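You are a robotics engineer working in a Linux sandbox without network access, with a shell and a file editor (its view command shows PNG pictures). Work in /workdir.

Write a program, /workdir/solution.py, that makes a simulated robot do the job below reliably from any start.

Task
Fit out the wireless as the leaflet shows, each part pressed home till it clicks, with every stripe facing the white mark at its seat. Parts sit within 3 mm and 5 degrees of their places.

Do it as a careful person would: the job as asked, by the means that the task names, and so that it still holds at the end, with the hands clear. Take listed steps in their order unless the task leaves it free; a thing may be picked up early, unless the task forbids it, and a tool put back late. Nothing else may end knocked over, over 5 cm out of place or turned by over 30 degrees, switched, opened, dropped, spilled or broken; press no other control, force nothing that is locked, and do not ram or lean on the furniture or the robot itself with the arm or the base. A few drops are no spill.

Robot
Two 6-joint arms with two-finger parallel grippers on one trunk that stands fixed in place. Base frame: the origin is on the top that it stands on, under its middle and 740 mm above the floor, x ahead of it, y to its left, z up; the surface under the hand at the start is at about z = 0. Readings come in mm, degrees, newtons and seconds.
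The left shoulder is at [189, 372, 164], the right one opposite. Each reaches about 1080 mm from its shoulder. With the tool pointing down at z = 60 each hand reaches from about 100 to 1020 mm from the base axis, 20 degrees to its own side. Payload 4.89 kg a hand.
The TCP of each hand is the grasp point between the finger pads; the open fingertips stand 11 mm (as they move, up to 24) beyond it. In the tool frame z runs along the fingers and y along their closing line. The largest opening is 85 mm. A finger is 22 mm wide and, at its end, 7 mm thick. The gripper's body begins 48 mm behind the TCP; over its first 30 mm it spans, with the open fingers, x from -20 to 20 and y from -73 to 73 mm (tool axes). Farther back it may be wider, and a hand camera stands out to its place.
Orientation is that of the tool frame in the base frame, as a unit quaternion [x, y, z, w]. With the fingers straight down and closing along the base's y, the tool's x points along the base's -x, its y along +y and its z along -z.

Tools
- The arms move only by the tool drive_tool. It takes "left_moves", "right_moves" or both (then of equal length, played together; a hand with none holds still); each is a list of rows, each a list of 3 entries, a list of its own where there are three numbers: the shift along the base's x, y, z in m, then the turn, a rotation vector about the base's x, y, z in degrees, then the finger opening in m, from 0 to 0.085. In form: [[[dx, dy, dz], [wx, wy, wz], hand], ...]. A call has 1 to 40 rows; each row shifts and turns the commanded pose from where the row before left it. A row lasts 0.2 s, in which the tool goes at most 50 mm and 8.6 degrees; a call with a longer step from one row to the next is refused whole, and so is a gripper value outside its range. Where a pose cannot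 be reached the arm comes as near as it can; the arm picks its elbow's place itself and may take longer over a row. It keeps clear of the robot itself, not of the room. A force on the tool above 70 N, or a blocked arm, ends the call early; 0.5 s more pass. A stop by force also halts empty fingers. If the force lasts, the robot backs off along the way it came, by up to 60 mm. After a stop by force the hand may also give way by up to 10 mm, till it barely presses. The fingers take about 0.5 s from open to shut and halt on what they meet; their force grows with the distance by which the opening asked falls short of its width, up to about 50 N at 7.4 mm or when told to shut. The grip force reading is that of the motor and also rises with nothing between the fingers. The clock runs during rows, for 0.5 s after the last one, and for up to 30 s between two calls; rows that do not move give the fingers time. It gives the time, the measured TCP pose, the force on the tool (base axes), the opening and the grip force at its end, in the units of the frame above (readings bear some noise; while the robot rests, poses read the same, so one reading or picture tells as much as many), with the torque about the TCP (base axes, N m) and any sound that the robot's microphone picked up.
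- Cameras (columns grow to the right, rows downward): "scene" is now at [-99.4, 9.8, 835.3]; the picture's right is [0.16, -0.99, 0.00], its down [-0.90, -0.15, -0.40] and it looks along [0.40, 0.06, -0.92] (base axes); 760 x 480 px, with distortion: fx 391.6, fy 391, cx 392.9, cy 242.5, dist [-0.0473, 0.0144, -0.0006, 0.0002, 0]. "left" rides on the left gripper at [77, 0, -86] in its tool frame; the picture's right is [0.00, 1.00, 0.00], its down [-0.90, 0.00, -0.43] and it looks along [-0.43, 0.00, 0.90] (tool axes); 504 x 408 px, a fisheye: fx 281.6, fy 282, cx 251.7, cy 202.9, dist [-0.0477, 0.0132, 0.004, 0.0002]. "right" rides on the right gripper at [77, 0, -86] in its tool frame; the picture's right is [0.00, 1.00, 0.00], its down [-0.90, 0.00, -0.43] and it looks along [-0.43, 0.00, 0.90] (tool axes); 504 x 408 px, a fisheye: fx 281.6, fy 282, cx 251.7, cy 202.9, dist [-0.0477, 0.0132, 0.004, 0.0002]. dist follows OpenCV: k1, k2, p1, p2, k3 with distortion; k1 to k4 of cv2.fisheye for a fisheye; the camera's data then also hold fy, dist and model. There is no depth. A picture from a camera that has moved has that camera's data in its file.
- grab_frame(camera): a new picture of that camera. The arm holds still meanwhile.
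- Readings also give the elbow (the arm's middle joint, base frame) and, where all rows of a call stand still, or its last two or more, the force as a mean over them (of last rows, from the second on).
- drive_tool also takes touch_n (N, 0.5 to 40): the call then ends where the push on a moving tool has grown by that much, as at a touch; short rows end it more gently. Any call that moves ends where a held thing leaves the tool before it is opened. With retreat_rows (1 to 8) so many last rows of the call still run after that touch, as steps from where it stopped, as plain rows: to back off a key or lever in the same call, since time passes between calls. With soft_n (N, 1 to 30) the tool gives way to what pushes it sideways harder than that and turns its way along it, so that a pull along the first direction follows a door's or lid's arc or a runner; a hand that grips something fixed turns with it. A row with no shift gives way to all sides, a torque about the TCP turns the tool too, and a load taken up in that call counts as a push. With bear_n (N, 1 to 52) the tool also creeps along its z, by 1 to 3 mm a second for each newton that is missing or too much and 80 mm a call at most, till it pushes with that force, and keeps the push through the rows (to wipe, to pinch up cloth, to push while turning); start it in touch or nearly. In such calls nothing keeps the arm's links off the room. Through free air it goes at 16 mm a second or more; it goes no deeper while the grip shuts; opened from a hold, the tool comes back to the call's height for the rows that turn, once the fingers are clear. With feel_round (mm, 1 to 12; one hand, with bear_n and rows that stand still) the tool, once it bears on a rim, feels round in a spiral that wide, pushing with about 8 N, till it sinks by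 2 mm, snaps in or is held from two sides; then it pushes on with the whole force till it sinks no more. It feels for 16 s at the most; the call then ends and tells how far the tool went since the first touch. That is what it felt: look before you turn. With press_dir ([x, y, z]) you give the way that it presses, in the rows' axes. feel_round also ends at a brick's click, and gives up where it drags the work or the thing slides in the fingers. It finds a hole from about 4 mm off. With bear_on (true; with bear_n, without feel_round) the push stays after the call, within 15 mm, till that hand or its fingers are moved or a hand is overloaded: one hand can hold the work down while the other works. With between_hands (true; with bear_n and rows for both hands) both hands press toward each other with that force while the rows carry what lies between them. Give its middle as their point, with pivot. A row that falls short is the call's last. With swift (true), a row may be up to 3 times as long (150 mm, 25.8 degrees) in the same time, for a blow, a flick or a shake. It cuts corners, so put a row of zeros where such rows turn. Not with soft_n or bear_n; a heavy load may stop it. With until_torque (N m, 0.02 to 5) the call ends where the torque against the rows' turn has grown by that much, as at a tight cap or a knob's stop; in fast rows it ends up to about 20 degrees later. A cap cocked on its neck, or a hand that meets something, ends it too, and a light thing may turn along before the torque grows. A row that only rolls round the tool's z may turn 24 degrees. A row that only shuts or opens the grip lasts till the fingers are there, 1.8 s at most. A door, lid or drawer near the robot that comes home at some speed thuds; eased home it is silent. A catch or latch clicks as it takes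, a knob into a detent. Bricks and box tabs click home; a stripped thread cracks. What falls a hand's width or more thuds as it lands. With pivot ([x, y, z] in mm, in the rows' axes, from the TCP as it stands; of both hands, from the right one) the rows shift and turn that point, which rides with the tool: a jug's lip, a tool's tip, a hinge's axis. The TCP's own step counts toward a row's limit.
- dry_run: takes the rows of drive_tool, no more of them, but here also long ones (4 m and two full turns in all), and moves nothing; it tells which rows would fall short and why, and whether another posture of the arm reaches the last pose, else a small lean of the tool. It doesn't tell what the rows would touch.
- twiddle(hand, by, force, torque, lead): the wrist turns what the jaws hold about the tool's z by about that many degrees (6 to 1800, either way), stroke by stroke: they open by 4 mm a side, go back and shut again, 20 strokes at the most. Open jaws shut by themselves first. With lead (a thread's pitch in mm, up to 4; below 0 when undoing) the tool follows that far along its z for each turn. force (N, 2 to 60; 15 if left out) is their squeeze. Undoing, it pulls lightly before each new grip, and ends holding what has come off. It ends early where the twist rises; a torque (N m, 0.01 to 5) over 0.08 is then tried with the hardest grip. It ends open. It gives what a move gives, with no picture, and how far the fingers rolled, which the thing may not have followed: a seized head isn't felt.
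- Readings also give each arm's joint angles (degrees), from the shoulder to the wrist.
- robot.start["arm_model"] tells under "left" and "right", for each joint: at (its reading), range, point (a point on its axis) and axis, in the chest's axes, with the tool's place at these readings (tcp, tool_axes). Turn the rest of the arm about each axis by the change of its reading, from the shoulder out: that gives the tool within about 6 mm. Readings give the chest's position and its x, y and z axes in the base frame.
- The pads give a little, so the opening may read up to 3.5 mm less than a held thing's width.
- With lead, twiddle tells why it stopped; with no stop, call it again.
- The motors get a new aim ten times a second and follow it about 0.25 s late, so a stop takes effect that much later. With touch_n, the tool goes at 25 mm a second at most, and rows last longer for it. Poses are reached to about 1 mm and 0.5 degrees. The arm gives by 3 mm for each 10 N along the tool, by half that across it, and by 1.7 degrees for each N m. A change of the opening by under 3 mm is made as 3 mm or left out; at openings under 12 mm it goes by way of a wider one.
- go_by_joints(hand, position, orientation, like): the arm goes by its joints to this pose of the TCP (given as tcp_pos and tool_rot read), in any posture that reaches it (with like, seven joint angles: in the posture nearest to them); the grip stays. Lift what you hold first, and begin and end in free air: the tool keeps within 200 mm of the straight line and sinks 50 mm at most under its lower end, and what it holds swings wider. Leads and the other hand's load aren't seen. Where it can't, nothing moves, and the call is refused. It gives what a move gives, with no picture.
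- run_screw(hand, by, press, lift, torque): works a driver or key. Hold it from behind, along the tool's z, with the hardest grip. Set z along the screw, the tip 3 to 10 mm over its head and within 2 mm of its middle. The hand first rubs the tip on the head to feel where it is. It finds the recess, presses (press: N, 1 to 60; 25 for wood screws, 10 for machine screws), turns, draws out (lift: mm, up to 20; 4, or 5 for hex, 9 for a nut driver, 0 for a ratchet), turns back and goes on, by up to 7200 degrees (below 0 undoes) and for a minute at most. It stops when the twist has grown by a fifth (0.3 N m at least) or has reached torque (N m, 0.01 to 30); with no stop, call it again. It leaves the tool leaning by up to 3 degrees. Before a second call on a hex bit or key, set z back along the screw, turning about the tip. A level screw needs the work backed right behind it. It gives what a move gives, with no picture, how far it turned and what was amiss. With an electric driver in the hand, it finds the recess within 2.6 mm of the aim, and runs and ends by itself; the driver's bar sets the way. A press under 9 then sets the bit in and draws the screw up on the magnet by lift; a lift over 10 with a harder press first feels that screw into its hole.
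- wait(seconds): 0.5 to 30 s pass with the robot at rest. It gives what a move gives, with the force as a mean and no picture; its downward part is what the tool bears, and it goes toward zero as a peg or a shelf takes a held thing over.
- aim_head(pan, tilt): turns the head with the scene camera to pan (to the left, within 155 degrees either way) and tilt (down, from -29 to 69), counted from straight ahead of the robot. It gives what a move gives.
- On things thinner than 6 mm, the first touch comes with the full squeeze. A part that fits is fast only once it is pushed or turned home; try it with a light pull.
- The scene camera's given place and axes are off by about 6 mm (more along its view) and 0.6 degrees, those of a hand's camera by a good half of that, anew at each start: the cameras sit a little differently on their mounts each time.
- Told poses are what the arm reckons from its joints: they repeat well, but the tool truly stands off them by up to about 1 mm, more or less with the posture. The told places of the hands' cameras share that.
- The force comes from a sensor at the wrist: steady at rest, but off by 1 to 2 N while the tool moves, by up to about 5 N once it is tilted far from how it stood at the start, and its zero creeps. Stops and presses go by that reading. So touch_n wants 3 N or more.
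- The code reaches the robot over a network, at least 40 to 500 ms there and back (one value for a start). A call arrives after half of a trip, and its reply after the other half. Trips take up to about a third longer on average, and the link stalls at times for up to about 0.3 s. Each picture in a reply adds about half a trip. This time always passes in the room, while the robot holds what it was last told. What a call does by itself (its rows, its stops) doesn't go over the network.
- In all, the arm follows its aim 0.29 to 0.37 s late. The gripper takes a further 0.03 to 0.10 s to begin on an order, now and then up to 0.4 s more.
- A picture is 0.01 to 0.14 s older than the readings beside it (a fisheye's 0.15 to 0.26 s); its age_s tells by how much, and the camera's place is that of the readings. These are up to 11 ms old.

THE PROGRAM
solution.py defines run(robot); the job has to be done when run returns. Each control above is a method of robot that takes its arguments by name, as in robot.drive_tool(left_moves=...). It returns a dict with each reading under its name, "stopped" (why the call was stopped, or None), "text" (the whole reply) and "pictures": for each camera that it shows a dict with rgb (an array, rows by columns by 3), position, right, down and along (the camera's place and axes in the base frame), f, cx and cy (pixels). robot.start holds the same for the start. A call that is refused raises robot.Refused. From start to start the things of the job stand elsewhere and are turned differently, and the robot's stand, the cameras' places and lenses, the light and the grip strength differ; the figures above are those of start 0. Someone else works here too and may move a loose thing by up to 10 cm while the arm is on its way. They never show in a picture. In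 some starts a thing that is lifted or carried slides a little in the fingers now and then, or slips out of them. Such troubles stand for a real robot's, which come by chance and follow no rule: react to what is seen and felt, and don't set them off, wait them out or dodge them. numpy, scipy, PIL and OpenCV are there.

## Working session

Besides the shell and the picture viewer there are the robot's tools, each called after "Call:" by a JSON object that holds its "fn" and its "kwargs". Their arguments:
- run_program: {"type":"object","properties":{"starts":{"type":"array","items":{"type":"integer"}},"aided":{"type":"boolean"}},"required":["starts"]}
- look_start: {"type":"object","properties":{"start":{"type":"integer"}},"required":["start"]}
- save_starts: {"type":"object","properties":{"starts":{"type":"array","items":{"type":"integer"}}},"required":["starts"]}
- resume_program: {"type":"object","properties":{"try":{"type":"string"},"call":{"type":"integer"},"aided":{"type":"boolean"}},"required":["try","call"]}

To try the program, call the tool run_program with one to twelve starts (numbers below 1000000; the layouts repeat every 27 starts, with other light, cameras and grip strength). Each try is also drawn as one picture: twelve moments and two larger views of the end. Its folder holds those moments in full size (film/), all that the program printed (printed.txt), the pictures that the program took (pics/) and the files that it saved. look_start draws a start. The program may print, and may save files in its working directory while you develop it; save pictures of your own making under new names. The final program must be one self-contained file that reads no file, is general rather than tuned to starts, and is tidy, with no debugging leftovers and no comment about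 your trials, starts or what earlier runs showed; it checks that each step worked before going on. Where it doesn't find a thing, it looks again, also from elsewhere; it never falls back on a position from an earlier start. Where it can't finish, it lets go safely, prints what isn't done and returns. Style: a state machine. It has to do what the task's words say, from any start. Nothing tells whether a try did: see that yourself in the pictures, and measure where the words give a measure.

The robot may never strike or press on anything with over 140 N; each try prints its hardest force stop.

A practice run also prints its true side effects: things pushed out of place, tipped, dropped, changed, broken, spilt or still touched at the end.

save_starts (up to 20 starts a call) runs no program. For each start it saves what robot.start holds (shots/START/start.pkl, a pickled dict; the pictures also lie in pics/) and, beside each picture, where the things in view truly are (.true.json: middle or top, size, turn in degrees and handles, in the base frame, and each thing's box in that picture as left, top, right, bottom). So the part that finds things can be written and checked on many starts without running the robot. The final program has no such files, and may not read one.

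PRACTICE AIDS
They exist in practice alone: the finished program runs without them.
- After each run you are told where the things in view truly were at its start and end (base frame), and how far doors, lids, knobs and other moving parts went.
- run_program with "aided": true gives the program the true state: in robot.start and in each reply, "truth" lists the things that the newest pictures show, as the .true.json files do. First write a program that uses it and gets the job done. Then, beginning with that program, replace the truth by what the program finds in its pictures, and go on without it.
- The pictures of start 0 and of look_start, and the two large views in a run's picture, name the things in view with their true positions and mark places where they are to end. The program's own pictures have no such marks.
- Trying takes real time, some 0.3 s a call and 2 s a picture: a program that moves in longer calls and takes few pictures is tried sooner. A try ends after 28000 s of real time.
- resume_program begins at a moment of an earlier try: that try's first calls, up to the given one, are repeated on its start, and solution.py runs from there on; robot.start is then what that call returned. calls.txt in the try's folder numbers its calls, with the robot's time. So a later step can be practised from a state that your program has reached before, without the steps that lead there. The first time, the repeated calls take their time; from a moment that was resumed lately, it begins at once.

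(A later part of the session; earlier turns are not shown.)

```bash
cd /workdir && cat src/a_base.py src/c_arm.py
```

```text
"""Fit out the wireless: five valves, two coils, two cans, the dial and two knobs.

The program is a state machine (class Job). It surveys the bench with the hand cameras and
then takes the parts in the leaflet's order. One hand picks a lying part up and passes it
to the other, which holds it by its top. The free hand's camera measures how the part and
its stripe sit in that grip. The part is lowered into its seat by feel and pressed till it
is heard to click. All lengths are in mm, all angles in degrees.
"""
import contextlib
import copy
import heapq
import itertools
from dataclasses import dataclass, replace
from functools import cached_property, lru_cache, partial

import cv2
import numpy as np
from scipy.optimize import least_squares
from scipy.sparse.csgraph import dijkstra
from scipy.spatial.transform import Rotation

HANDS = ("left", "right")
X, Y, Z = np.eye(3)


# ---------------------------------------------------------------- poses

def unit(v):
    v = np.asarray(v, float)
    return v / (np.linalg.norm(v, axis=-1, keepdims=True) + 1e-12)


def heading(angle):
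    """The level direction at this angle from x."""
    a = np.radians(angle)
    return np.stack([np.cos(a), np.sin(a), np.zeros_like(a)], -1)


def bearing(v):
    return np.degrees(np.arctan2(v[..., 1], v[..., 0]))


def wrap(angle):
    return (angle + 180.0) % 360.0 - 180.0


def angle_between(a, b):
    return np.degrees(np.arccos(np.clip(np.sum(unit(a) * unit(b), -1), -1, 1)))


def shift(v):
    pose = np.eye(4)
    pose[:3, 3] = v
    return pose


def turn(rotvec):
    pose = np.eye(4)
    pose[:3, :3] = cv2.Rodrigues(np.radians(np.asarray(rotvec, float)))[0]
    return pose


def spins(angles):
    return np.array([turn(Z * angle) for angle in angles])


def frame(origin, z, x=None):
    """The pose at origin with this z axis, and with its x axis as near to x as can be."""
    z = unit(z)
    if x is None:
        x = X if abs(z[0]) < 0.8 else Y
    y = unit(np.cross(z, x))
    pose = shift(origin)
    pose[:3, :3] = np.stack([np.cross(y, z), y, z], 1)
    return pose


def upright(origin, yaw):
    return frame(origin, Z, heading(yaw))


def inverse(pose):
    return np.linalg.inv(pose)


def transform(pose, points):
    return np.asarray(points, float) @ pose[:3, :3].T + pose[:3, 3]


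def difference(a, b):
    """Shift and rotation vector, in base axes, that lead from pose a to pose b."""
    rotvec = Rotation.from_matrix(b[:3, :3] @ a[:3, :3].T).as_rotvec(degrees=True)
    return b[:3, 3] - a[:3, 3], rotvec


def between(a, b, count):
    """Evenly spaced poses after a, up to b."""
    step, rotvec = difference(a, b)
    poses = np.tile(a, (count, 1, 1))
    for pose, share in zip(poses, np.arange(1, count + 1) / count):
        pose[:3, :3] = turn(rotvec * share)[:3, :3] @ a[:3, :3]
        pose[:3, 3] += step * share
    return poses


def grid(xs, ys, z=0.0):
    """Points on a level grid: a row for each y, a column for each x."""
    return np.stack(np.meshgrid(xs, ys, [z]), -1)[:, :, 0].astype(float)


def leaning(lean, sides):
    """Lines of sight that lean from straight down, so as to look from each of the sides."""
    return -Z * np.cos(np.radians(lean)) - heading(np.asarray(sides, float)) * np.sin(np.radians(lean))


# ---------------------------------------------------------------- the robot's body

SHOULDER = np.array([60.0, -420.0, 164.0])  # of the right arm; the left is its mirror image
UPPER_ARM, FOREARM, WRIST_SIDE, WRIST_LINK, TOOL_LENGTH = 425.0, 392.0, 134.0, 100.0, 242.0
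JOINT_LOW = np.array([-120.0, -70.0, 12.0, -60.0, 16.0, -172.0])
JOINT_HIGH = np.array([120.0, 95.0, 161.0, 230.0, 164.0, 172.0])
JOINT_TRAVEL = np.array([9.0, 10.0, 7.0, 4.0, 4.0, 1.6])  # mm that a degree moves the arm
FULLY_OPEN = 85.0


def mirror(hand, poses):
    flip = np.array([1.0, -1.0 if hand == "left" else 1.0, 1.0, 1.0])
    return poses * flip[:, None] * flip


def arm_chain(q):
    """Joint places, the sideways axis and the tool poses of a right arm at angles q (n x 6)."""
    j1, j2, j3, j4, j5, j6 = np.radians(q).T[..., None]
    out = np.cos(j1) * X + np.sin(j1) * Y
    side = np.cos(j1) * Y - np.sin(j1) * X
    pitch = j2 + j3 - j4
    link = np.cos(pitch) * out - np.sin(pitch) * Z
    elbow = SHOULDER + UPPER_ARM * (np.sin(j2) * out + np.cos(j2) * Z)
    wrist = elbow + FOREARM * (np.sin(j2 + j3) * out + np.cos(j2 + j3) * Z)
    centre = wrist + WRIST_SIDE * side + WRIST_LINK * link
    z = np.cos(j5) * side - np.sin(j5) * (np.sin(pitch) * out + np.cos(pitch) * Z)
    x = -np.cos(j6) * link - np.sin(j6) * np.cross(z, link)
    poses = np.tile(np.eye(4), (len(q), 1, 1))
    poses[:, :3] = np.stack([x, np.cross(z, x), z, centre + TOOL_LENGTH * z], 2)
    return elbow, wrist, centre, side, poses


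def tool_poses(hand, q):
    return mirror(hand, arm_chain(np.atleast_2d(q))[-1])


def joint_angles(hand, poses):
    """Elbow-up joint angles (n x 6) for tool poses; a row is NaN where there are none."""
    poses = mirror(hand, np.reshape(poses, (-1, 4, 4)))
    x, z = poses[:, :3, 0], poses[:, :3, 2]
    centre = poses[:, :3, 3] - TOOL_LENGTH * z - SHOULDER
    with np.errstate(invalid="ignore"):
        reach = np.sqrt(centre[:, 0] ** 2 + centre[:, 1] ** 2 - WRIST_SIDE ** 2)
        j1 = np.radians(wrap(bearing(centre))) - np.arctan2(WRIST_SIDE, reach)
        out = heading(np.degrees(j1))
        side = np.cross(Z, out)
        j5 = np.arccos(np.sum(z * side, 1))
        pitch = np.arctan2(-np.sum(z * out, 1), -z[:, 2])
        link = np.cos(pitch)[:, None] * out - np.sin(pitch)[:, None] * Z
        j6 = np.arctan2(-np.sum(x * np.cross(z, link), 1), -np.sum(x * link, 1))
        far, high = reach - WRIST_LINK * np.cos(pitch), centre[:, 2] + WRIST_LINK * np.sin(pitch)
        j3 = np.arccos((far ** 2 + high ** 2 - UPPER_ARM ** 2 - FOREARM ** 2) / (2 * UPPER_ARM * FOREARM))
        j2 = np.arctan2(far, high) - np.arctan2(FOREARM * np.sin(j3), UPPER_ARM + FOREARM * np.cos(j3))
    q = np.degrees(np.stack([j1, j2, j3, j2 + j3 - pitch, j5, j6], 1))
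    q[~(np.all((q >= JOINT_LOW) & (q <= JOINT_HIGH), 1) & (reach > 40))] = np.nan
    return q


def beads(a, b, count, radius):
    """Balls (x, y, z, radius) in a row from a to b."""
    share = np.linspace(0, 1, count)[:, None]
    centres = np.asarray(a, float)[..., None, :] * (1 - share) + np.asarray(b, float)[..., None, :] * share
    return np.concatenate([centres, np.full(centres.shape[:-1] + (1,), radius)], -1)


def link_balls(hand, q):
    """Balls that fill the arm's links (n x k x 4); the first NEAR_LINKS end at the elbow."""
    elbow, wrist, centre, side, poses = arm_chain(np.atleast_2d(q))
    z = poses[:, :3, 2]
    balls = np.concatenate([
        beads(SHOULDER + 60 * side, SHOULDER + 158 * side, 3, 62),
        beads(SHOULDER + 138 * side, elbow + 138 * side, 10, 53),
        beads(elbow + 27 * side, elbow + 162 * side, 4, 60),
        beads(elbow + 7 * side, wrist + 7 * side, 10, 42),
        beads(wrist - 13 * side, wrist + (WRIST_SIDE + 8) * side, 5, 45),
        beads(wrist + WRIST_SIDE * side, centre, 4, 43),
        beads(centre - 26 * z, centre + 100 * z, 5, 44)], 1)
    return balls * [1, -1 if hand == "left" else 1, 1, 1]


NEAR_LINKS, FAR_LINKS, ALL_LINKS = 13, 24, 41


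def fingertip(width):
    """How far the fingertips stand beyond the TCP at this opening."""
    return 11.0 + np.sqrt(57.15 ** 2 - (width / 2 - 4.9) ** 2) - 43.04


@lru_cache(200)
def hand_balls(width):
    """Balls that fill the gripper and its camera, in the tool frame."""
    tip, inner = fingertip(width), width / 2
    knuckle = np.array([0, inner + 25.7, tip - 51])
    finger = [beads([x, inner + 3.5, tip - 3.5], [x, inner + 3.5, tip - 34], 6, 3.5) for x in (-7.8, -2.6, 2.6, 7.8)]
    for x in (-3.5, 3.5):
        finger.append(beads([x, inner + 8, tip - 11], [x, inner + 8, tip - 32], 4, 5.6))
        finger.append(beads([x, inner + 13, tip - 39], knuckle + 2 * x * X, 3, 6.5))
        finger.append(beads(knuckle + 2 * x * X, [2 * x, 62, -88], 5, 10.0))
        finger.append(beads([3 * x, inner + 10, tip - 46], [3 * x, 13, -75], 4, 8.0))
    finger = np.concatenate(finger)
    body = [beads([0, -28, -70], [0, 28, -70], 3, 22.0), beads([0, -45, -92], [0, 45, -92], 2, 20.0),
            beads([0, 0, -104], [0, 0, -135], 2, 42.0), beads([42, 0, -135], [78, 0, -105], 3, 16.0),
            beads([80, 0, -96], [80, 0, -96], 1, 23.0), beads([-40, 0, -128], [-40, 0, -128], 1, 18.0)]
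    return np.concatenate([finger, finger * [1, -1, 1, 1]] + body)


def place_balls(poses, balls):
    """Balls given in a frame, for each pose of that frame (n x k x 4)."""
    poses = np.reshape(poses, (-1, 4, 4))
    centres = balls[:, :3] @ poses[:, :3, :3].transpose(0, 2, 1) + poses[:, None, :3, 3]
    return np.concatenate([centres, np.broadcast_to(balls[:, 3:], centres.shape[:2] + (1,))], 2)


def bounds(balls):
    return (balls[..., :3] - balls[..., 3:]).min(-2), (balls[..., :3] + balls[..., 3:]).max(-2)


def near_balls(balls, others, far):
    """Those of the balls (n x k x 4) that come near the others in any of the n arrangements."""
    low, high = bounds(others)
    reach = balls[..., 3:] + far
    near = (balls[..., :3] > low[:, None] - reach) & (balls[..., :3] < high[:, None] + reach)
    return balls[:, near.all(2).any(0)]


def ball_gap(a, b, far=60.0):
    """The least gap (up to far) between two sets of balls (n x k x 4; n may be 1), for each n."""
    count = max(len(a), len(b))
    a, b = near_balls(a, b, far), near_balls(b, a, far)
    gap = np.full(count, far)
    if a.size and b.size:
        a, b = (np.broadcast_to(c.astype(np.float32), (count,) + c.shape[1:]) for c in (a, b))
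        size = max(1, 500000 // (a.shape[1] * b.shape[1]))
        for i in range(0, count, size):
            p, q = a[i:i + size], b[i:i + size]
            square = (np.sum(p[..., :3] ** 2, 2)[..., None] + np.sum(q[..., :3] ** 2, 2)[:, None]
                      - 2 * p[..., :3] @ q[..., :3].transpose(0, 2, 1))
            gap[i:i + size] = (np.sqrt(np.abs(square)) - p[..., 3:] - q[:, None, :, 3]).min((1, 2))
    return np.minimum(gap, far)


@dataclass
class Solid:
    """A box, or a cylinder along z, about the origin of its pose."""
    pose: np.ndarray
    half: tuple
    round: bool = False

    def distance(self, points):
        p = np.abs((points - self.pose[:3, 3]) @ self.pose[:3, :3])
        if self.round:
            p = np.stack([np.hypot(p[..., 0], p[..., 1]), p[..., 2]], -1) - self.half[1:]
        else:
            p = p - self.half
        return np.linalg.norm(np.maximum(p, 0), axis=-1) + np.minimum(p.max(-1), 0)

    def hides(self, eye, points):
        """Whether the box stands between the eye and the points."""
        start = (points - self.pose[:3, 3]) @ self.pose[:3, :3]
        way = (eye - points) @ self.pose[:3, :3] + 1e-9
        middle, spread = -start / way, np.abs(self.half / way)
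        enter, leave = (middle - spread).max(-1), (middle + spread).min(-1)
        return (enter < leave) & (leave > 0) & (enter < 1)


def box(pose, centre, size):
    return Solid(pose @ shift(centre), tuple(np.array(size) / 2))


def cylinder(pose, low, high, radius):
    return Solid(pose @ shift(Z * (low + high) / 2), (radius, radius, (high - low) / 2), True)


def solid_gap(balls, solids, far=60.0):
    """The least gap (up to far) between balls (n x k x 4) and solids, for each n."""
    gap = np.full(len(balls), far)
    low, high = bounds(balls)
    for solid in solids:
        centre, extent = solid.pose[:3, 3], np.abs(solid.pose[:3, :3]) @ solid.half
        near = np.all((low < centre + extent + far) & (high > centre - extent - far), 1)
        if near.any():
            gaps = solid.distance(balls[near, :, :3]) - balls[near, :, 3]
            gap[near] = np.minimum(gap[near], gaps.min(1))
    return gap


def column(hand):
    foot = shift([SHOULDER[0], SHOULDER[1] * (-1 if hand == "left" else 1), 0])
    return [cylinder(foot, 0, 100, 76), cylinder(foot, 0, 240, 62)]


MAST = [cylinder(np.eye(4), 0, 30, 40), cylinder(frame([10, 0, 0], [-0.23, 0, 1]), 0, 880, 25)]


TRUNK = column("left") + column("right") + MAST
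COLUMN_BALLS = np.concatenate([beads([60, y, 25], [60, y, 190], 7, 60) for y in (-420, 420)]
                              + [beads([15, 0, 30], [-60, 0, 400], 9, 38)])
```

```bash
cd /workdir && cat src/e_motion.py
```

```text
# ---------------------------------------------------------------- moving

class Trouble(Exception):
    """A step did not work out."""


class Lost(Trouble):
    """A part is not where it was thought to be."""


class Shifted(Trouble):
    """A part does not sit in the hand as it was thought to."""


class NoWay(Trouble):
    """No free way leads to a pose; nothing has been run into."""


NO_BALLS = np.zeros((0, 4))
TRANSIT_GAP, ARMS_GAP = 25.0, 32.0
GIVE = 0.43  # mm that an arm gives for each newton of a downward push
HARDEST_PUSH = 52.0
CRAMPED = np.array([10, 10, 10, 10, 25, 6])  # degrees from the limits
SHOULDER_GAP = 6.0
PARKED = np.array([[j1, j2, j3, j2 + j3, 90.0, 0.0] for j1 in range(-80, 101, 20)
                   for j2 in (-25, -10, 5, 20) for j3 in (30, 50, 70, 90, 105) if 10 < j2 + j3 < 95])


class Arm:
    """What is known of one arm: its readings, the opening it was told and what it holds."""

    def __init__(self, hand, start):
        self.hand, self.other = hand, None
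        self.read(start)
        self.opening, self.load = FULLY_OPEN, NO_BALLS
        self.shunned = []  # postures to which no way was found
        self.caution = 0.0  # added to the margins once the arm has fallen short
        self.stop = JOINT_LOW[0]  # how far the first joint can swing outward once all parts are seated
        self.camera = Camera(start["pictures"][hand], self.pose)
        self.side = 1 if hand == "left" else -1

    def read(self, reply):
        self.pose = shift(reply[self.hand + "_tcp_pos"])
        self.pose[:3, :3] = Rotation.from_quat(reply[self.hand + "_tool_rot"]).as_matrix()
        self.q = np.delete(np.array(reply[self.hand + "_joint angles"], float), 2)
        self.width = float(np.clip(reply[self.hand + "_width"], 0, FULLY_OPEN))
        self.force = np.array(reply[self.hand + "_wrist_force"], float)

    @property
    def roll(self):
        """How far the last joint is turned about the tool's z."""
        return -self.side * self.q[5]

    def tool_balls(self):
        return np.concatenate([hand_balls(self.width), self.load])

    def balls(self, q=None, tool=None):
        """The links and the hand with its load, as they stand or at each row of q."""
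        poses = self.pose if q is None else tool_poses(self.hand, q)
        tool = place_balls(poses, self.tool_balls() if tool is None else tool)
        return np.concatenate([link_balls(self.hand, self.q if q is None else q), tool], 1)

    def spare_room(self, balls, solids):
        """Room beyond the margins that the links need to all else, and the hand to the robot's body."""
        links, tool = balls[:, :ALL_LINKS], balls[:, ALL_LINKS:]
        own = column(self.hand)
        to_robot = np.min([ball_gap(tool, links[:, :NEAR_LINKS]) - 25,
                           ball_gap(links[:, FAR_LINKS + 3:], links[:, :NEAR_LINKS - 3]) - 25,
                           solid_gap(links[:, FAR_LINKS:], own) - 28, solid_gap(tool, own) - 21,
                           solid_gap(balls, column(self.other.hand) + MAST) - 22], 0)
        return np.min([to_robot - self.caution, solid_gap(links[:, 3:], solids) - 15,
                       solid_gap(links[:, 2:3], solids) - SHOULDER_GAP], 0)

    def find_stop(self, solids):
        """Notes how far outward the shoulder can swing before it meets one of the solids."""
        q = np.outer(np.arange(JOINT_LOW[0], 30), np.eye(6)[0])
        barred = solid_gap(link_balls(self.hand, q)[:, 2:3], solids) < SHOULDER_GAP + 2
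        self.stop = q[barred, 0].max(initial=JOINT_LOW[0])

    def travel_cost(self, q):
        """The length of the way to each posture, with extras for those near the joints' limits or past the stop."""
        cramped = np.maximum(CRAMPED - np.minimum(q - JOINT_LOW, JOINT_HIGH - q), 0).sum(-1)
        return np.linalg.norm((q - self.q) * JOINT_TRAVEL, axis=-1) + 25 * cramped + 2e4 * (q[..., 0] < self.stop)

    def reach(self, poses, back=0.0):
        """Joint angles for the poses; NaN unless the hand can also draw back from them by so much."""
        q = joint_angles(self.hand, poses)
        if back:
            q[~(np.abs(joint_angles(self.hand, poses @ shift(-Z * back)) - q).max(1) < 60)] = np.nan
        for posture in self.shunned:
            q[np.abs(q - posture)[:, :5].max(1) < 12] = np.nan
        return q

    def fits(self, q, solids, gap, tool=None):
        """Whether the arm has room at each posture, with this gap round its hand."""
        balls = self.balls(q, tool)
        roomy = (self.spare_room(balls, solids) > 0) & (solid_gap(balls[:, ALL_LINKS:], solids) > gap)
        return roomy & ~np.isnan(q[:, 0])


def first(count, items):
    return list(itertools.islice(items, count))


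def in_order(costs, test, most=1500):
    """The indices that pass the test, the cheapest first; the test is given them in batches."""
    order = np.argsort(costs)[:min(most, np.isfinite(costs).sum())]
    for begin in range(0, len(order), 40):
        batch = order[begin:begin + 40]
        yield from batch[test(batch)]


def joint_line(a, b, step):
    count = max(1, int(np.ceil(np.linalg.norm((b - a) * JOINT_TRAVEL) / step)))
    return a + np.arange(1, count + 1)[:, None] / count * (b - a)


def pose_line(a, b, step=45.0):
    move, rotvec = difference(a, b)
    return between(a, b, max(1, int(np.ceil(max(np.linalg.norm(move) / step, np.linalg.norm(rotvec) / 8)))))


def as_rows(start, poses):
    """Steps (shift, turn) that lead through the poses, each as long as a row may be."""
    steps, last = [], start
    for pose, following in zip(poses, list(poses[1:]) + [None]):
        if following is not None:
            move, rotvec = difference(last, following)
            if np.linalg.norm(move) < 45 and np.linalg.norm(rotvec) < 8:
                continue
        for part in pose_line(last, pose):
            steps.append(difference(last, part))
            last = part
    return steps


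class Body:
    """The two arms: reads them, plans their ways past the things on the bench, and drives them."""

    def __init__(self, robot, bench):
        self.robot, self.bench = robot, bench
        self.left, self.right = self.arms = [Arm(hand, robot.start) for hand in HANDS]
        self.left.other, self.right.other = self.right, self.left
        self.rng = np.random.default_rng(0)
        self.stopped, self.heard = None, ""

    def run_rows(self, arm, steps, rest=2, **options):
        """Plays the steps, then rests. Returns whether they ran to their end."""
        steps = list(steps) + [(np.zeros(3), np.zeros(3))] * rest
        rows = [[(move / 1000).tolist(), rotvec.tolist(), arm.opening / 1000] for move, rotvec in steps]
        for begin in range(0, len(rows), 40):
            reply = self.robot.drive_tool(**{arm.hand + "_moves": rows[begin:begin + 40]}, **options)
            for each in self.arms:
                each.read(reply)
            self.stopped = reply["stopped"]
            self.heard += str(reply.get("heard") or "")
            for each in self.arms:
                if len(each.load) and each.width < 8:
                    each.load = NO_BALLS
                    raise Trouble(f"a part slipped out of the {each.hand} hand")
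            if self.stopped:
                return False
        return True

    def clicked(self):
        return "snap" in self.heard or "click" in self.heard

    def follow(self, arm, poses, rest=2, **options):
        """Drives through the poses; anything that keeps the hand from the last is trouble."""
        if not self.run_rows(arm, as_rows(arm.pose, poses), rest, **options):
            raise Trouble(f"the {arm.hand} arm was stopped: {self.stopped}")
        move, rotvec = difference(arm.pose, poses[-1])
        if np.linalg.norm(move) > 8 or np.linalg.norm(rotvec) > 4:
            arm.caution = min(arm.caution + 8, 24)
            raise NoWay(f"the {arm.hand} arm fell short")

    def glide(self, arm, goal, rest=2, **options):
        self.follow(arm, pose_line(arm.pose, goal), rest, **options)

    def settle(self, arm, goal):
        """Takes out what is left of the way to a pose."""
        move, rotvec = difference(arm.pose, goal)
        if np.linalg.norm(move) > 0.4 or np.linalg.norm(rotvec) > 0.25:
            self.glide(arm, goal)

    def feel(self, arm, goal, force):
        """Goes slowly toward a pose. Returns whether a touch ended the way."""
        return not self.run_rows(arm, as_rows(arm.pose, pose_line(arm.pose, goal, 20)), touch_n=force)

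    def push_home(self, arm, free, most_way):
        """Pushes down harder and harder, yielding sideways, till a click. Free is the force read in free air.

        Returns whether it clicked; it gives up once the hand has sunk by most_way, or at the hardest push.
        """
        top = arm.pose[2, 3]
        while not self.clicked() and arm.force[2] - free[2] < HARDEST_PUSH and top - arm.pose[2, 3] < most_way:
            step = np.append(np.clip(0.05 * (arm.force - free)[:2], -0.4, 0.4), -2.0)
            if not self.run_rows(arm, [(step, np.zeros(3))] * 2, rest=1):
                break
            print('  push', round(arm.pose[2, 3] - top, 1), arm.force, self.heard)  # DEV
        self.ease_off(arm, free)
        return self.clicked()

    def ease_off(self, arm, free):
        """Raises the hand till it no longer pushes down."""
        self.run_rows(arm, [(Z * (GIVE * max(arm.force[2] - free[2], 0) + 0.4), np.zeros(3))], rest=2)

    def swivel(self, arm, axis, angle, step=4.0, **options):
        """Turns the hand about the upright through a point. Returns whether it got all the way."""
        turns = spins(np.linspace(0, angle, int(np.ceil(abs(angle) / step)) + 1))
        poses = shift(axis) @ turns @ shift(-axis) @ arm.pose
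        return self.run_rows(arm, [difference(a, b) for a, b in zip(poses, poses[1:])], **options)

    def roll(self, arm, angle):
        """Rolls the hand to this angle of its last joint."""
        by = angle - arm.roll
        count = int(np.ceil(abs(by) / 20))
        if count and not self.run_rows(arm, [(np.zeros(3), arm.pose[:3, 2] * by / count)] * count, 3):
            raise Trouble(f"the {arm.hand} hand was stopped: {self.stopped}")

    def set_opening(self, arm, opening):
        opening = float(np.clip(opening, 0, FULLY_OPEN))
        if abs(opening - arm.opening) > 0.5:
            arm.opening = opening
            self.run_rows(arm, [], rest=3)

    def look(self, arm):
        picture = self.robot.grab_frame(camera=arm.hand)["pictures"][arm.hand]
        balls = np.concatenate([each.balls(tool=hand_balls(each.width))[0] for each in self.arms])
        return View(arm.camera, picture, balls)

    def route(self, arm, goal, mind_other):
        """Joint angles along a free way to the goal's, or None. The margins are less only near a tight end."""
        solids, tool, other = self.bench.solids(), arm.tool_balls(), arm.other.balls()

        def gaps(q):
            balls = arm.balls(q, tool)
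            return np.stack([arm.spare_room(balls, solids), solid_gap(balls[:, ALL_LINKS:], solids),
                             ball_gap(balls, other) if mind_other else np.full(len(q), 60.0)], 1)

        ends = np.array([arm.q, goal])
        at_ends, margins = gaps(ends) - 2, [0.0, TRANSIT_GAP, ARMS_GAP + arm.caution]
        for widening in (0.08, 0.0):
            def free(q):
                away = np.linalg.norm((q[:, None] - ends) * JOINT_TRAVEL, axis=2, keepdims=True)
                return np.all(gaps(q) >= np.minimum(margins, (at_ends + widening * away).min(1)), 1)

            way = self.find_way(arm, goal, free)
            if way is not None:
                return way
        return None

    def find_way(self, arm, goal, free):
        """The straight way by the joints, or else the shortest detour, whose postures are all free; or None."""
        direct = joint_line(arm.q, goal, 30)
        if free(direct).all():
            return direct
        nodes = self.waypoints(arm, goal)
        nodes = np.concatenate([[arm.q, goal], nodes[free(nodes)]])
        lengths = np.linalg.norm((nodes[:, None] - nodes) * JOINT_TRAVEL, axis=2) + 60
        lengths[0, 1] = lengths[1, 0] = np.inf
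        passed = set()
        for _ in range(120):
            before = dijkstra(lengths, indices=1, return_predecessors=True)[1]
            if before[0] < 0:
                break
            chain = [0]
            while chain[-1] != 1:
                chain.append(before[chain[-1]])
            for a, b in zip(chain, chain[1:]):
                if (a, b) not in passed:
                    if not free(joint_line(nodes[a], nodes[b], 30)).all():
                        lengths[a, b] = lengths[b, a] = np.inf
                        break
                    passed.add((a, b))
            else:
                return np.concatenate([joint_line(nodes[a], nodes[b], 30) for a, b in zip(chain, chain[1:])])
        return None

    def waypoints(self, arm, goal):
        """Postures that a detour may pass: the ends and the way between them, raised and scattered."""
        shares = np.concatenate([[0, 0, 0, 1, 1, 1], self.rng.uniform(0, 1, 60)])[:, None]
        q = arm.q + shares * (goal - arm.q)
        q[6:] += self.rng.normal(0, 1, (60, 6)) * [12, 8, 8, 10, 8, 15]
        poses = tool_poses(arm.hand, q)
        poses[:, 2, 3] += np.concatenate([[50, 120, 220] * 2, self.rng.uniform(0, 220, 60)])
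        q = joint_angles(arm.hand, poses)
        return q[~np.isnan(q[:, 0])]

    def go_along(self, arm, way, last, rest):
        fine = np.concatenate([joint_line(a, b, 8) for a, b in zip([arm.q, *way], way)])
        poses = tool_poses(arm.hand, fine)
        poses[-1] = poses[-1] if last is None else last
        self.follow(arm, poses, rest)

    def make_way(self, arm, balls):
        """Parks the arm clear of the balls (n x k x 4), unless it is clear of them already."""
        balls = balls[::max(1, len(balls) // 12)][None, :, :].reshape(1, -1, 4)
        if ball_gap(arm.balls(), balls, 80.0)[0] >= 48 + arm.other.caution:
            return
        parked = PARKED.copy()
        parked[:, 5] = arm.q[5]
        parked = parked[arm.fits(parked, self.bench.solids(), TRANSIT_GAP)]
        places = arm.balls(parked)
        gap = np.minimum(ball_gap(places, balls, 80.0), ball_gap(places, arm.other.balls(), 80.0))
        cost = np.where(gap > ARMS_GAP, arm.travel_cost(parked) - 30 * gap, np.inf)
        for best in np.argsort(cost)[:3]:
            way = self.route(arm, parked[best], True) if np.isfinite(cost[best]) else None
            if way is not None:
                return self.go_along(arm, way, None, 1)

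    def travel(self, arm, goal, rest=2, keep_other=False, then=None):
        """Goes to a pose by a free way. The other arm makes way, also for the poses in then, unless it is kept."""
        q = joint_angles(arm.hand, goal)[0]
        way = None if np.isnan(q[0]) else self.route(arm, q, keep_other)
        if way is not None and not keep_other:
            swept = arm.balls(way)
            later = [] if then is None else [arm.balls(joint_angles(arm.hand, then))]
            self.make_way(arm.other, np.concatenate([swept[::-1]] + later))
            gaps = ball_gap(swept, arm.other.balls())
            if gaps.min() < ARMS_GAP + arm.caution:
                way = self.route(arm, q, True) if gaps[-1] > TRANSIT_GAP else None
        if way is None:
            arm.shunned += [] if keep_other else [q]
            raise NoWay(f"no free way for the {arm.hand} arm")
        self.go_along(arm, way, goal, rest)

    def travel_to_any(self, goals, **options):
        """Goes to the first of the goals (arm, pose) to which there is a way, and returns that arm."""
        for arm, pose in itertools.islice(goals, 6):
            try:
                self.travel(arm, pose, **options)
                return arm
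            except NoWay:
                continue
        raise NoWay("no place to go to can be reached")

    def viewpoints(self, arms, target, distances, sights, costs=0.0, holder=None, held=None):
        """Arms and poses that show the target along one of the sights, the handiest first.

        The costs go with the sights. The arm keeps clear of the balls in holder and held, the sight of the former.
        """
        yaws, solids = np.arange(0, 360, 24), self.bench.solids()
        costs = np.tile(np.repeat(np.broadcast_to(costs, len(sights)), len(yaws)), len(distances))

        def options(arm):
            poses = arm.camera.aims(target, distances, sights, yaws)
            q, eyes = arm.reach(poses), (poses @ arm.camera.mount)[:, :3, 3]

            def test(batch):
                balls, out = arm.balls(q[batch]), eyes[batch] - target
                sight = beads(target + 45 * unit(out), target + 0.7 * out, 6, 14)
                good = arm.fits(q[batch], solids, TRANSIT_GAP - 5) & (ball_gap(sight, balls[:, :ALL_LINKS]) > 10)
                good &= solid_gap(sight, TRUNK + self.bench.tall_things()) > 0
                if holder is not None:
                    good &= ball_gap(balls, np.concatenate([holder, held])[None]) > ARMS_GAP + arm.caution
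                    good &= ball_gap(sight, holder[None]) > 0
                return good

            total = arm.travel_cost(q) + costs
            return ((total[i], arm.hand, i, arm, poses[i]) for i in in_order(total, test))

        return (option[-2:] for option in heapq.merge(*map(options, arms)))
```

```bash
cd /workdir && sed -n 1,290p src/m_job.py
```

```text
# ---------------------------------------------------------------- the job

@dataclass
class Step:
    """A part and its seat, as the leaflet shows them."""
    kind: Kind
    place: str
    foot: tuple  # where the part's foot ends, in the case's frame
    entry: float  # how far above that it first meets its seat
    fetches: Part = None  # if the step is only to bring this part nearer

    @property
    def seat(self):
        return shift(self.foot)


def plug_step(kind, place, socket):
    return Step(kind, place, (*SOCKETS[socket], SOCKET_TOP - BASE_LOW), BASE_LOW)


STEPS = [plug_step(RED, "V1", 0), plug_step(GOLD, "V2", 1), plug_step(GREY, "V3", 2),
         plug_step(BLUE, "V5", 4), plug_step(CLEAR, "V4", 3),
         plug_step(GREEN, "LONG", 5), plug_step(ORANGE, "MEDIUM", 6),
         Step(CAN, "LONG", (*SOCKETS[5], PLATE), 67), Step(CAN, "MEDIUM", (*SOCKETS[6], PLATE), 67),
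         Step(DIAL, "its shaft", (*SHAFTS[0], 54), 12),
         Step(KNOB, "VOLUME", (*SHAFTS[1], 54), 12), Step(KNOB, "TONE", (*SHAFTS[2], 54), 12)]
MOST_TROUBLES = 10  # for one step
IN_SEAT = 4.5  # a part that comes this near to its seat has surely gone in
MAYBE_IN_SEAT = 9.5  # one that is stopped up to here may have, if it has slid down in the fingers
DETENT = 1.5  # how far above its seat a part stands before the click
KEY_PLAY = 15.7  # how far a plug turns to each side in its socket before the click


class Job:
    """The state machine: each state is a method that returns the next one."""

    def __init__(self, robot):
        self.bench = Bench()
        self.body = Body(robot, self.bench)
        self.lookout = Lookout(self.body, self.bench)
        self.bench.parts = [Part(step.kind) for step in STEPS]
        self.to_do, self.done = list(STEPS), []
        self.step = self.part = self.hold = self.arm = self.grip = None
        self.last_seen = self.seat_tool = self.free_force = self.trouble = self.stuck = None
        self.only_moving = self.surely_in = self.has_swung = False
        self.troubles = self.searches = self.moves = self.misses = 0
        self.empty_places, self.fallen = [], set()  # places where a part was not; kinds that may rest in any way

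    def run(self):
        state = self.start
        while state:
            try:
                state = state()
            except (Trouble, self.body.robot.Refused) as trouble:
                print(f"{state.__name__}: {trouble}")
                self.troubles += 1
                if isinstance(trouble, Lost):
                    self.lose_part()
                self.trouble, self.stuck = trouble, state
                state = self.finish if self.troubles > MOST_TROUBLES + 5 else self.recover

    # -- getting to know the bench

    def start(self):
        for arm in self.body.arms:
            self.bench.make_room_for(arm.balls()[0])
            self.body.glide(arm, shift(Z * (SURVEY_HEIGHT - arm.pose[2, 3])) @ arm.pose)
        return self.survey

    def survey(self):
        bench = self.bench
        views = self.lookout.tour()
        score, (x, y, yaw) = Map(views, PLATE, WHOLE_BENCH, 5).best(CASE_PATTERN, 15, np.arange(0, 360, 8))
        if score < 0.5:
            raise Trouble("the case was not found")
        bench.case = upright([x, y, 0], yaw)
        bench.find_fixtures(views, FIXTURES[:1])
        bench.unexplored = bench.unexplored[LEAFLET in bench.fixtures:]
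        views += self.lookout.calibrate()
        bench.find_fixtures(views, FIXTURES)
        bench.find_parts(views, WITHIN_REACH, bench.parts)
        bench.unexplored = bench.unexplored[:-1]
        return self.plan_ahead

    def plan_ahead(self):
        """Seated valves may bar an arm's swing; the parts that it could then not reach are fetched first."""
        bench, arms = self.bench, self.body.arms
        for arm in arms:
            arm.find_stop([solid for step in STEPS for solid in step.kind.solids(bench.case @ step.seat)])
        for step, part in zip(STEPS, bench.parts):
            if part.pose is not None and max(arm.stop for arm in arms) > JOINT_LOW[0]:
                arm, grip = plan_pick(arms, bench, part, pick_grips(part.kind, True)) or (None, None)
                if arm and arm.reach(part.pose @ grip.tool)[0, 0] < arm.stop + 8:
                    self.to_do.insert(0, replace(step, fetches=part))
        return self.next_step

    def next_step(self):
        if not self.to_do:
            return self.finish
        self.step = step = self.to_do.pop(0)
        self.troubles = self.searches = self.moves = self.misses = 0
        self.empty_places, self.has_swung = [], False
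        for arm in self.body.arms:
            arm.shunned, arm.caution = [], 0.0
        if step.kind is CAN and not step.fetches and step.place not in [coil.place for coil in self.done]:
            return self.next_step
        seat = transform(self.bench.case, step.foot)
        self.part = step.fetches or min((part for part in self.bench.loose_parts() if part.kind is step.kind),
                                        key=lambda part: part.distance(seat) + 2000 * (part.pose is None))
        self.last_seen = seat if self.part.pose is None else self.part.middle
        return self.approach

    def lose_part(self):
        if self.part.pose is not None:
            self.last_seen = self.part.middle
            self.empty_places.append(cylinder(shift(self.last_seen), -30, 30, 25))
        self.part.pose = None

    def note_fall(self, point):
        """The part may have come to rest in any way, somewhere round this point."""
        self.part.pose = self.part.seat = self.hold = None
        self.last_seen, self.searches = point, 0
        self.fallen.add(self.part.kind)

    def search(self):
        """Looks for the part round where it was last seen, and after that all over the bench."""
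        bench, lookout, self.searches = self.bench, self.lookout, self.searches + 1
        if self.searches % 2:
            target, area = np.append(self.last_seen[:2], PLATE), area_round(self.last_seen, 230)
            views = [lookout.view_of(target, [290])]
            self.check_case(views[0])
            bench.find_parts_near(views[0], self.last_seen, 230, self.empty_places)
            views += lookout.views_round(target, 290) if self.part.kind in self.fallen else []
        else:
            self.raise_hands()
            views, area = lookout.tour(), WITHIN_REACH
            lookout.find_case_again()
            bench.find_fixtures(views, FIXTURES)
            bench.find_parts(views, area, bench.loose_parts(), self.empty_places)
            self.empty_places = []
            if self.part.pose is None:
                self.fallen.add(self.part.kind)
        if self.part.kind in self.fallen:
            lookout.find_fallen(self.part, views, area)
        if self.part.pose is None and not self.searches % 2:
            raise Trouble(f"the {self.part.kind.name} was not found")
        return self.approach

    def check_case(self, view):
        """Makes sure of the case's place. Returns whether it is where it was."""
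        stayed = self.lookout.case_stayed(view, self.hold.kind.solids(self.hold.place) if self.hold else ())
        if not stayed:
            self.lookout.find_case_again()
        return stayed

    # -- picking up

    @property
    def hover(self):
        """How far above its seat a part clears all that stands on the case."""
        tops = [part.seat[2, 3] + part.kind.length for part in self.bench.parts if part.seat is not None]
        return max(tops + [SOCKET_TOP + 20]) + 32 - self.step.foot[2]

    def seatings(self, arm, held, width, any_yaw):
        """Tool poses that seat a part which is held so, and the cost of each."""
        tools = self.bench.case @ self.step.seat @ spins(range(0, 360, 10) if any_yaw else [0]) @ inverse(held)
        return tools, seat_costs(arm, self.bench, tools, width, self.hover)

    def can_seat(self, arm, grip, any_yaw):
        return np.isfinite(self.seatings(arm, inverse(grip.tool), grip.width, any_yaw)[1]).any()

    def plan_pick(self):
        """An arm and a grip that lead on to the seat, or else ones that bring the part into the open."""
        part, kind, arms = self.part, self.part.kind, self.body.arms
        best = partial(plan_pick, bench=self.bench, part=part, favoured=self.grip)
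        if self.step.fetches or part.mouth_unknown or part.toppled:
            plan = None
        elif kind.lies:
            givers = [arm for arm in arms if self.can_seat(arm.other, top_grip(kind, 0), True)]
            plan = givers and best(givers, grips=pick_grips(kind, True, self.has_swung))
        else:
            plan = best(arms, grips=pick_grips(kind, True), useful=partial(self.can_seat, any_yaw=not kind.striped))
        self.only_moving = not plan
        if plan:
            return plan
        grips = turning_grips(part) if part.toppled else pick_grips(kind, False)
        for gap in (2.0, -1.5, -5.0):
            plan = plan or best(arms, grips=grips, least_gap=gap)
        if not plan:
            raise Lost(f"no grip on the {kind.name}")
        return plan

    def approach(self):
        """Brings a hand over the part, and has a close look at it; in case of a glare, also from elsewhere."""
        body, bench, part = self.body, self.bench, self.part
        if part.pose is None:
            return self.search
        if part.mouth_unknown and not (self.step.fetches or part.astray):
            self.lookout.find_mouth(part)
        self.arm, self.grip = self.plan_pick()
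        goal = part.pose @ self.grip.tool
        go_over = partial(body.travel, self.arm, goal @ shift(-Z * APPROACH), rest=3, then=goal)
        body.set_opening(self.arm, self.grip.opening)
        go_over()
        if part not in bench.find_parts_near(body.look(self.arm), part.middle):
            if part not in bench.find_parts_near(self.lookout.view_of(part.middle, [280]), part.middle):
                raise Lost(f"the {part.kind.name} is not where it was")
            go_over()
        return self.grasp

    def grasp(self):
        body, part, kind = self.body, self.part, self.part.kind
        was_only_moving = self.only_moving
        arm, grip = self.plan_pick()
        goal = part.pose @ grip.tool
        above = goal @ shift(-Z * APPROACH)
        move, rotvec = np.linalg.norm(difference(arm.pose, above), axis=1)
        if arm is not self.arm or move > 45 or rotvec > 35 or self.only_moving > was_only_moving:
            self.moves += 1
            if self.moves > 3:
                self.moves = 0
                raise Trouble(f"the {kind.name} is seen at another place each time")
            return self.approach
        body.set_opening(arm, grip.opening)
        body.glide(arm, above)
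        body.glide(arm, goal @ shift(-Z * 45), rest=1)
        if body.feel(arm, goal, 6) and np.linalg.norm(arm.pose[:3, 3] - goal[:3, 3]) > 3:
            self.miss(arm, goal, f"a finger met something beside the {kind.name}")
        self.hold = take(body, arm, kind, grip, not kind.lies)
        if self.hold is None:
            self.miss(arm, goal, f"the fingers missed the {kind.name}")
        self.last_seen, part.pose = part.middle, None
        body.glide(arm, above, rest=3)
        if self.look_at_hold() < PLAINLY and kind.lies:
            body.glide(arm, shift(Z * 50) @ above)
            return self.find_in_hand
        return self.carry_on()

    def miss(self, arm, goal, why):
        """A grip has failed: it is not tried again, and each third time the part is looked for elsewhere."""
        arm.shunned.append(joint_angles(arm.hand, goal)[0])
        self.misses += 1
        raise Trouble(why) if self.misses % 3 else Lost(why)

    def carry_on(self):
        """The state that comes next for a part in the hand."""
        hold = self.hold
        if self.only_moving:
            return self.lay_down
        if not hold.kind.lies:
            return self.come_over_seat
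        if not hold.from_top:
            return self.pass_to_top
        return self.measure if angle_between(hold.pose[:3, 2], -Z) < 15 else self.pass_back

    def look_at_hold(self):
        """Has the hand's own camera tell how it holds the part. Returns how plainly it shows."""
        hold, view = self.hold, self.body.look(self.hold.arm)
        if hold.kind.lies:
            return hold.refit([view], (1, 1, 4, 3, 3), np.outer([-12, 12, -24, 24], Z))
        score = hold.refit([view], (1.5, 1.5, 0.7, 0.5, 0.5), np.outer([-6, 6], hold.pose[0, :3]))
        if hold.kind is DIAL:
            hold.pose = inverse(hold.arm.pose) @ dial_turned(view, hold.place)[0]
        return score

    def find_in_hand(self):
        axis = self.hold.pose[:3, 2]
        find_in_hand(self.body, self.hold)
        self.has_swung |= angle_between(self.hold.pose[:3, 2], axis) > 20
        return self.carry_on()

    # -- from hand to hand

    def pass_part(self, grips, to_top):
        giver = self.hold.arm
        self.hold = pass_on(self.body, self.hold, grips, to_top)
        self.body.glide(giver, giver.pose @ shift(-Z * APPROACH), rest=1)

    def pass_to_top(self):
        """The other hand takes the part by its top; if the stripe is known, so that it can seat it."""
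        hold, taker = self.hold, self.hold.arm.other
        side = bearing(inverse(hold.pose)[:3, 2])
        grips = [top_grip(hold.kind, side + roll) for roll in range(0, 360, 30)]
        for grip, roll in zip(grips, range(0, 360, 30)):
            grip.cost = 4 * abs(np.cos(np.radians(roll)))
        for spin in spins((-6, 6)) if hold.stripe_known else ():
            grips = [grip for grip in grips if self.can_seat(taker, replace(grip, tool=spin @ grip.tool), False)]
        self.pass_part(grips, True)
```

```bash
cd /workdir && sed -n 290,540p src/m_job.py
```

```text
        self.pass_part(grips, True)
        return self.measure

    def pass_back(self):
        """The other hand takes the part by its foot, so that it can be taken anew or laid down."""
        kind, ways = self.hold.kind, itertools.product(range(0, 360, 30), (False, True))
        self.pass_part([cross_grip(kind, foot_height(kind), side, flip) for side, flip in ways], False)
        return self.pass_to_top if self.troubles <= MOST_TROUBLES else self.lay_down

    def measure(self):
        measure(self.body, self.hold)
        return self.come_over_seat

    def lay_down(self):
        """Lays the part on free wood."""
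        body, hold, arm = self.body, self.hold, self.hold.arm
        if hold.from_top and hold.kind.lies:
            return self.pass_back
        places = plan_resting(arm, self.bench, hold.kind, hold.pose)
        body.travel_to_any((arm, shift(Z * APPROACH) @ place @ inverse(hold.pose)) for place in places)
        body.feel(arm, shift(-Z * (APPROACH + 6)) @ arm.pose, 4)
        self.part.pose, self.hold = hold.kind.resting(*hold.kind.place_of(hold.place)), None
        self.part.mouth_known = False
        let_go(body, arm, 16)
        body.glide(arm, arm.pose @ shift(-Z * APPROACH))
        for each in body.arms:
            each.shunned = []
        self.troubles += 1
        if self.step.fetches or self.troubles > MOST_TROUBLES:
            return self.next_step
        if not hold.kind.lies:
            self.note_fall(self.part.middle)
        return self.approach

    # -- seating

    def come_over_seat(self):
        body, hold, arm = self.body, self.hold, self.hold.arm
        tools, costs = self.seatings(arm, hold.pose, hold.width, not hold.kind.striped)
        if not np.isfinite(costs).any():
            self.troubles += 1
            return self.pass_back if hold.kind.lies else self.lay_down
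        self.seat_tool = inverse(self.bench.case) @ tools[costs.argmin()]
        body.travel(arm, self.over_seat(self.hover), rest=3, then=self.over_seat(0))
        if not self.check_case(body.look(arm)):
            self.troubles += 1
            return self.come_over_seat if self.troubles <= MOST_TROUBLES else self.recover
        return self.lower

    def over_seat(self, height):
        return shift(Z * height) @ self.bench.case @ self.seat_tool

    def height_over_seat(self):
        return self.hold.arm.pose[2, 3] - self.over_seat(0)[2, 3]

    def lower(self):
        """Lowers the part by feel till it stands in its seat."""
        body, arm, name, entry = self.body, self.hold.arm, self.hold.kind.name, self.step.entry
        if body.feel(arm, self.over_seat(entry + 12), 7):
            raise Trouble(f"the {name} met something above its seat")
        body.run_rows(arm, [], rest=1)
        if not self.lookout.case_stayed(body.look(arm), self.hold.kind.solids(self.hold.place)) and self.troubles < 2:
            raise Trouble("the case is not where it was")
        body.settle(arm, self.over_seat(entry + 12))
        body.heard, self.free_force, self.surely_in = "", arm.force, False
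        for _ in range(3):
            height = self.height_over_seat()
            body.feel(arm, shift(-Z * (height + 4)) @ arm.pose, 5)
            print('touch at', round(self.height_over_seat(), 1), arm.force, body.heard)  # DEV
            if body.clicked() or not IN_SEAT < self.height_over_seat() < height - 1:
                break
        if body.clicked():
            return self.press
        on_rim = self.height_over_seat() > (MAYBE_IN_SEAT if self.hold.kind.lies else IN_SEAT)
        return self.feel_round if on_rim else self.align

    def feel_round(self):
        """Feels for the seat round where the part has met its rim."""
        body, arm, height = self.body, self.hold.arm, self.height_over_seat()
        body.run_rows(arm, [], rest=3, bear_n=10, feel_round=6, press_dir=[0, 0, -1])
        print('felt', round(self.height_over_seat(), 1), np.round(arm.pose[:2, 3] - self.over_seat(0)[:2, 3], 1), body.heard)  # DEV
        if body.clicked():
            return self.press
        if self.height_over_seat() > MAYBE_IN_SEAT:
            raise Trouble(f"the {self.hold.kind.name} does not go in")
        self.surely_in = self.height_over_seat() < height - 5
        return self.align

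    def align(self):
        """Turns the stripe to the mark; after the click that can't be done."""
        self.surely_in |= self.height_over_seat() < IN_SEAT or self.hold.kind is CAN
        if self.hold.kind.striped:
            self.body.ease_off(self.hold.arm, self.free_force)
            return self.centre_key if self.hold.kind.plugs else self.turn_dial
        return self.press

    def centre_key(self):
        """Feels how far the plug's key lets it turn to each side, and turns it to the middle of that play."""
        body, arm = self.body, self.hold.arm
        axis, start, solids = transform(self.bench.case, self.step.foot), arm.pose, self.bench.solids()
        axis[:2] += (arm.pose - self.over_seat(0))[:2, 3]

        def turned():
            return difference(start, arm.pose)[1][2]

        middles = []
        for way in (1, -1):
            q = joint_angles(arm.hand, shift(axis) @ spins(way * np.array([0, 7, 14, 21])) @ shift(-axis) @ start)
            if not np.all(np.ptp(q, 0) < 60) or not arm.fits(q, solids, 1.0, hand_balls(arm.width)).all():
                continue
            if (body.swivel(arm, axis, 9 * way - turned(), 3.0, rest=1, until_torque=0.3)
                    and body.swivel(arm, axis, 14 * way, 0.4, rest=1, until_torque=0.3)):
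                raise Trouble(f"the {self.hold.kind.name}'s key is not in its keyway")
            middles.append(turned() - way * KEY_PLAY)
            print('key', round(turned(), 1), np.round(arm.force - self.free_force, 1))  # DEV
            self.surely_in = True
        print('keymid', round(np.mean(middles or [0.0]), 1))  # DEV
        body.swivel(arm, axis, np.mean(middles or [0.0]) - turned(), rest=3)
        return self.press

    def bear_on_skirt(self):
        """Takes the dial anew with the fingertips on its skirt; if it slid under the push, it would also roll."""
        body, hold, arm = self.body, self.hold, self.hold.arm
        place = hold.place
        place[2, 3] = self.step.foot[2] + DETENT
        lowest = bounds(place_balls(arm.pose, hand_balls(hold.width)))[0][0, 2]
        let_go(body, arm, 6)
        body.run_rows(arm, [(Z * (place[2, 3] + SKIRT - 1 - lowest) / 3, np.zeros(3))] * 3, rest=1)
        body.set_opening(arm, 0)
        hold.pose = inverse(arm.pose) @ place
        arm.load = hold.kind.balls(hold.pose)
        print('skirt', round(lowest - place[2, 3] - SKIRT, 1), np.round(arm.force - self.free_force, 1), body.heard)  # DEV

    def turn_dial(self):
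        """Turns the dial on its shaft till the hand's camera shows its stripe at the mark."""
        if self.surely_in:
            self.bear_on_skirt()
        for _ in range(4):
            self.look_at_hold()
            off = wrap(bearing(self.bench.case[:3, 0]) - bearing(self.hold.place[:3, 0]))
            print('align', round(off, 1))  # DEV
            if abs(off) < 1.2 or self.body.clicked():
                return self.press
            self.body.swivel(self.hold.arm, self.hold.place[:3, 3], off, rest=3)
        raise Trouble("the dial does not turn to its mark")

    def press(self):
        """Presses the part home and lets it go."""
        body, arm = self.body, self.hold.arm
        clicked = body.push_home(arm, self.free_force, 2.5)
        if not clicked and not self.surely_in:
            raise Shifted(f"the {self.hold.kind.name} does not click")
        self.part.seat, self.hold, self.arm = self.step.seat, None, arm
        let_go(body, arm, RELEASE)
        body.glide(arm, shift(Z * 85) @ arm.pose, rest=1)
        return self.inspect if clicked else self.tamp

    def tamp(self):
        """Presses on the top of a part that stands in its seat, with the fingers shut."""
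        body, arm, kind = self.body, self.arm, self.part.kind
        tools, costs = self.seatings(arm, inverse(frame(Z * (kind.length + fingertip(0) + 12), -Z)), 0, True)
        above = tools[costs.argmin()]
        body.set_opening(arm, 0)
        body.travel(arm, shift(Z * 40) @ above)
        body.feel(arm, shift(-Z * 18) @ above, 5)
        clicked = body.push_home(arm, self.free_force, 6.0)
        body.glide(arm, shift(Z * 60) @ above)
        body.set_opening(arm, 40)
        if not clicked:
            print(f"the {kind.name} does not click")
        return self.inspect if clicked else self.next_step

    def inspect(self):
        """Looks at the seated part, from the side of its mark if that can be done."""
        kind, part = self.part.kind, self.part
        for sides in ((0, -20, 20), (-50, 50), (120, 180, 240)):
            pose = self.bench.case @ part.seat
            leans = (50, 40, 25) if kind.lies else (10, 20, 30)
            sights = np.concatenate([leaning(lean, bearing(-pose[:3, 1]) + np.array(sides)) for lean in leans])
            try:
                view = self.lookout.view_of(transform(pose, Z * min(35, kind.length)), [190, 230], sights,
                                            np.repeat([0, 300, 900], len(sides)))
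            except NoWay:
                continue
            self.check_case(view)
            pose = self.bench.case @ part.seat
            fitted, share = fit_outline(kind, [(view, WORLD)], pose, (1, 1, 3, 1, 1))
            turned = stripe_off(kind, view, fitted)
            print('inspect', kind.name, round(share, 2), np.round((inverse(pose) @ fitted)[:3, 3], 1), round(turned, 1))  # DEV
            if share > 0.3:
                if abs(turned) > 5:
                    print(f"Not done: the {kind.name}'s stripe is {abs(turned):.0f} degrees off its mark")
                self.done.append(self.step)
                return self.next_step
        self.note_fall(pose[:3, 3])
        raise Trouble(f"the {kind.name} is not seen in its seat")

    # -- when something goes wrong, and at the end

    def raise_hands(self):
        """Draws each hand that stands low back along its fingers, or straight up from the case."""
        for arm in self.body.arms:
            if solid_gap(arm.balls()[:, ALL_LINKS:], self.bench.solids())[0] < TRANSIT_GAP:
                near_case = case_solids(self.bench.case)[0].distance(arm.pose[:3, 3] * [1, 1, 0]) < 0
                self.body.glide(arm, shift(Z * self.hover if near_case else -arm.pose[:3, 2] * APPROACH) @ arm.pose)

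    def recover(self):
        body, hold = self.body, self.hold
        body.run_rows(body.left, [], rest=2)
        if hold and not len(hold.arm.load):
            self.note_fall(hold.kind.middle(hold.place))
        for arm in body.arms:
            if arm.opening == 0 and not (self.hold and self.hold.arm is arm):
                let_go(body, arm, 12 if arm.width > 10 else 40)
        if self.step is None:
            return self.survey if self.troubles <= MOST_TROUBLES else self.finish
        self.raise_hands()
        if self.part.seat is not None:
            return self.next_step
        if self.hold is None:
            return self.approach if self.troubles <= MOST_TROUBLES else self.next_step
        if isinstance(self.trouble, Shifted) and self.troubles <= MOST_TROUBLES:
            return self.find_in_hand if hold.kind.lies else self.lay_down
        fell_short = any(arm.caution for arm in body.arms)
        no_pass = isinstance(self.trouble, NoWay) and self.stuck == self.pass_to_top and not fell_short
        if self.troubles > MOST_TROUBLES or self.troubles % 3 == 0 or no_pass:
            return self.lay_down
        if not hold.kind.lies:
            self.look_at_hold()
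        return self.carry_on()

    def finish(self):
        """Sets down what is still held, takes the hands clear and tells what is not done."""
        try:
            if self.hold:
                arm, self.hold = self.hold.arm, None
                self.body.feel(arm, shift(-Z * arm.pose[2, 3]) @ arm.pose, 4)
                let_go(self.body, arm, 16)
            self.raise_hands()
        except (Trouble, self.body.robot.Refused) as trouble:
            print(f"finish: {trouble}")
        for step in STEPS:
            if step not in self.done:
                print(f"Not done: {step.kind.name} at {step.place}")
        return None


def run(robot):
    Job(robot).run()
```

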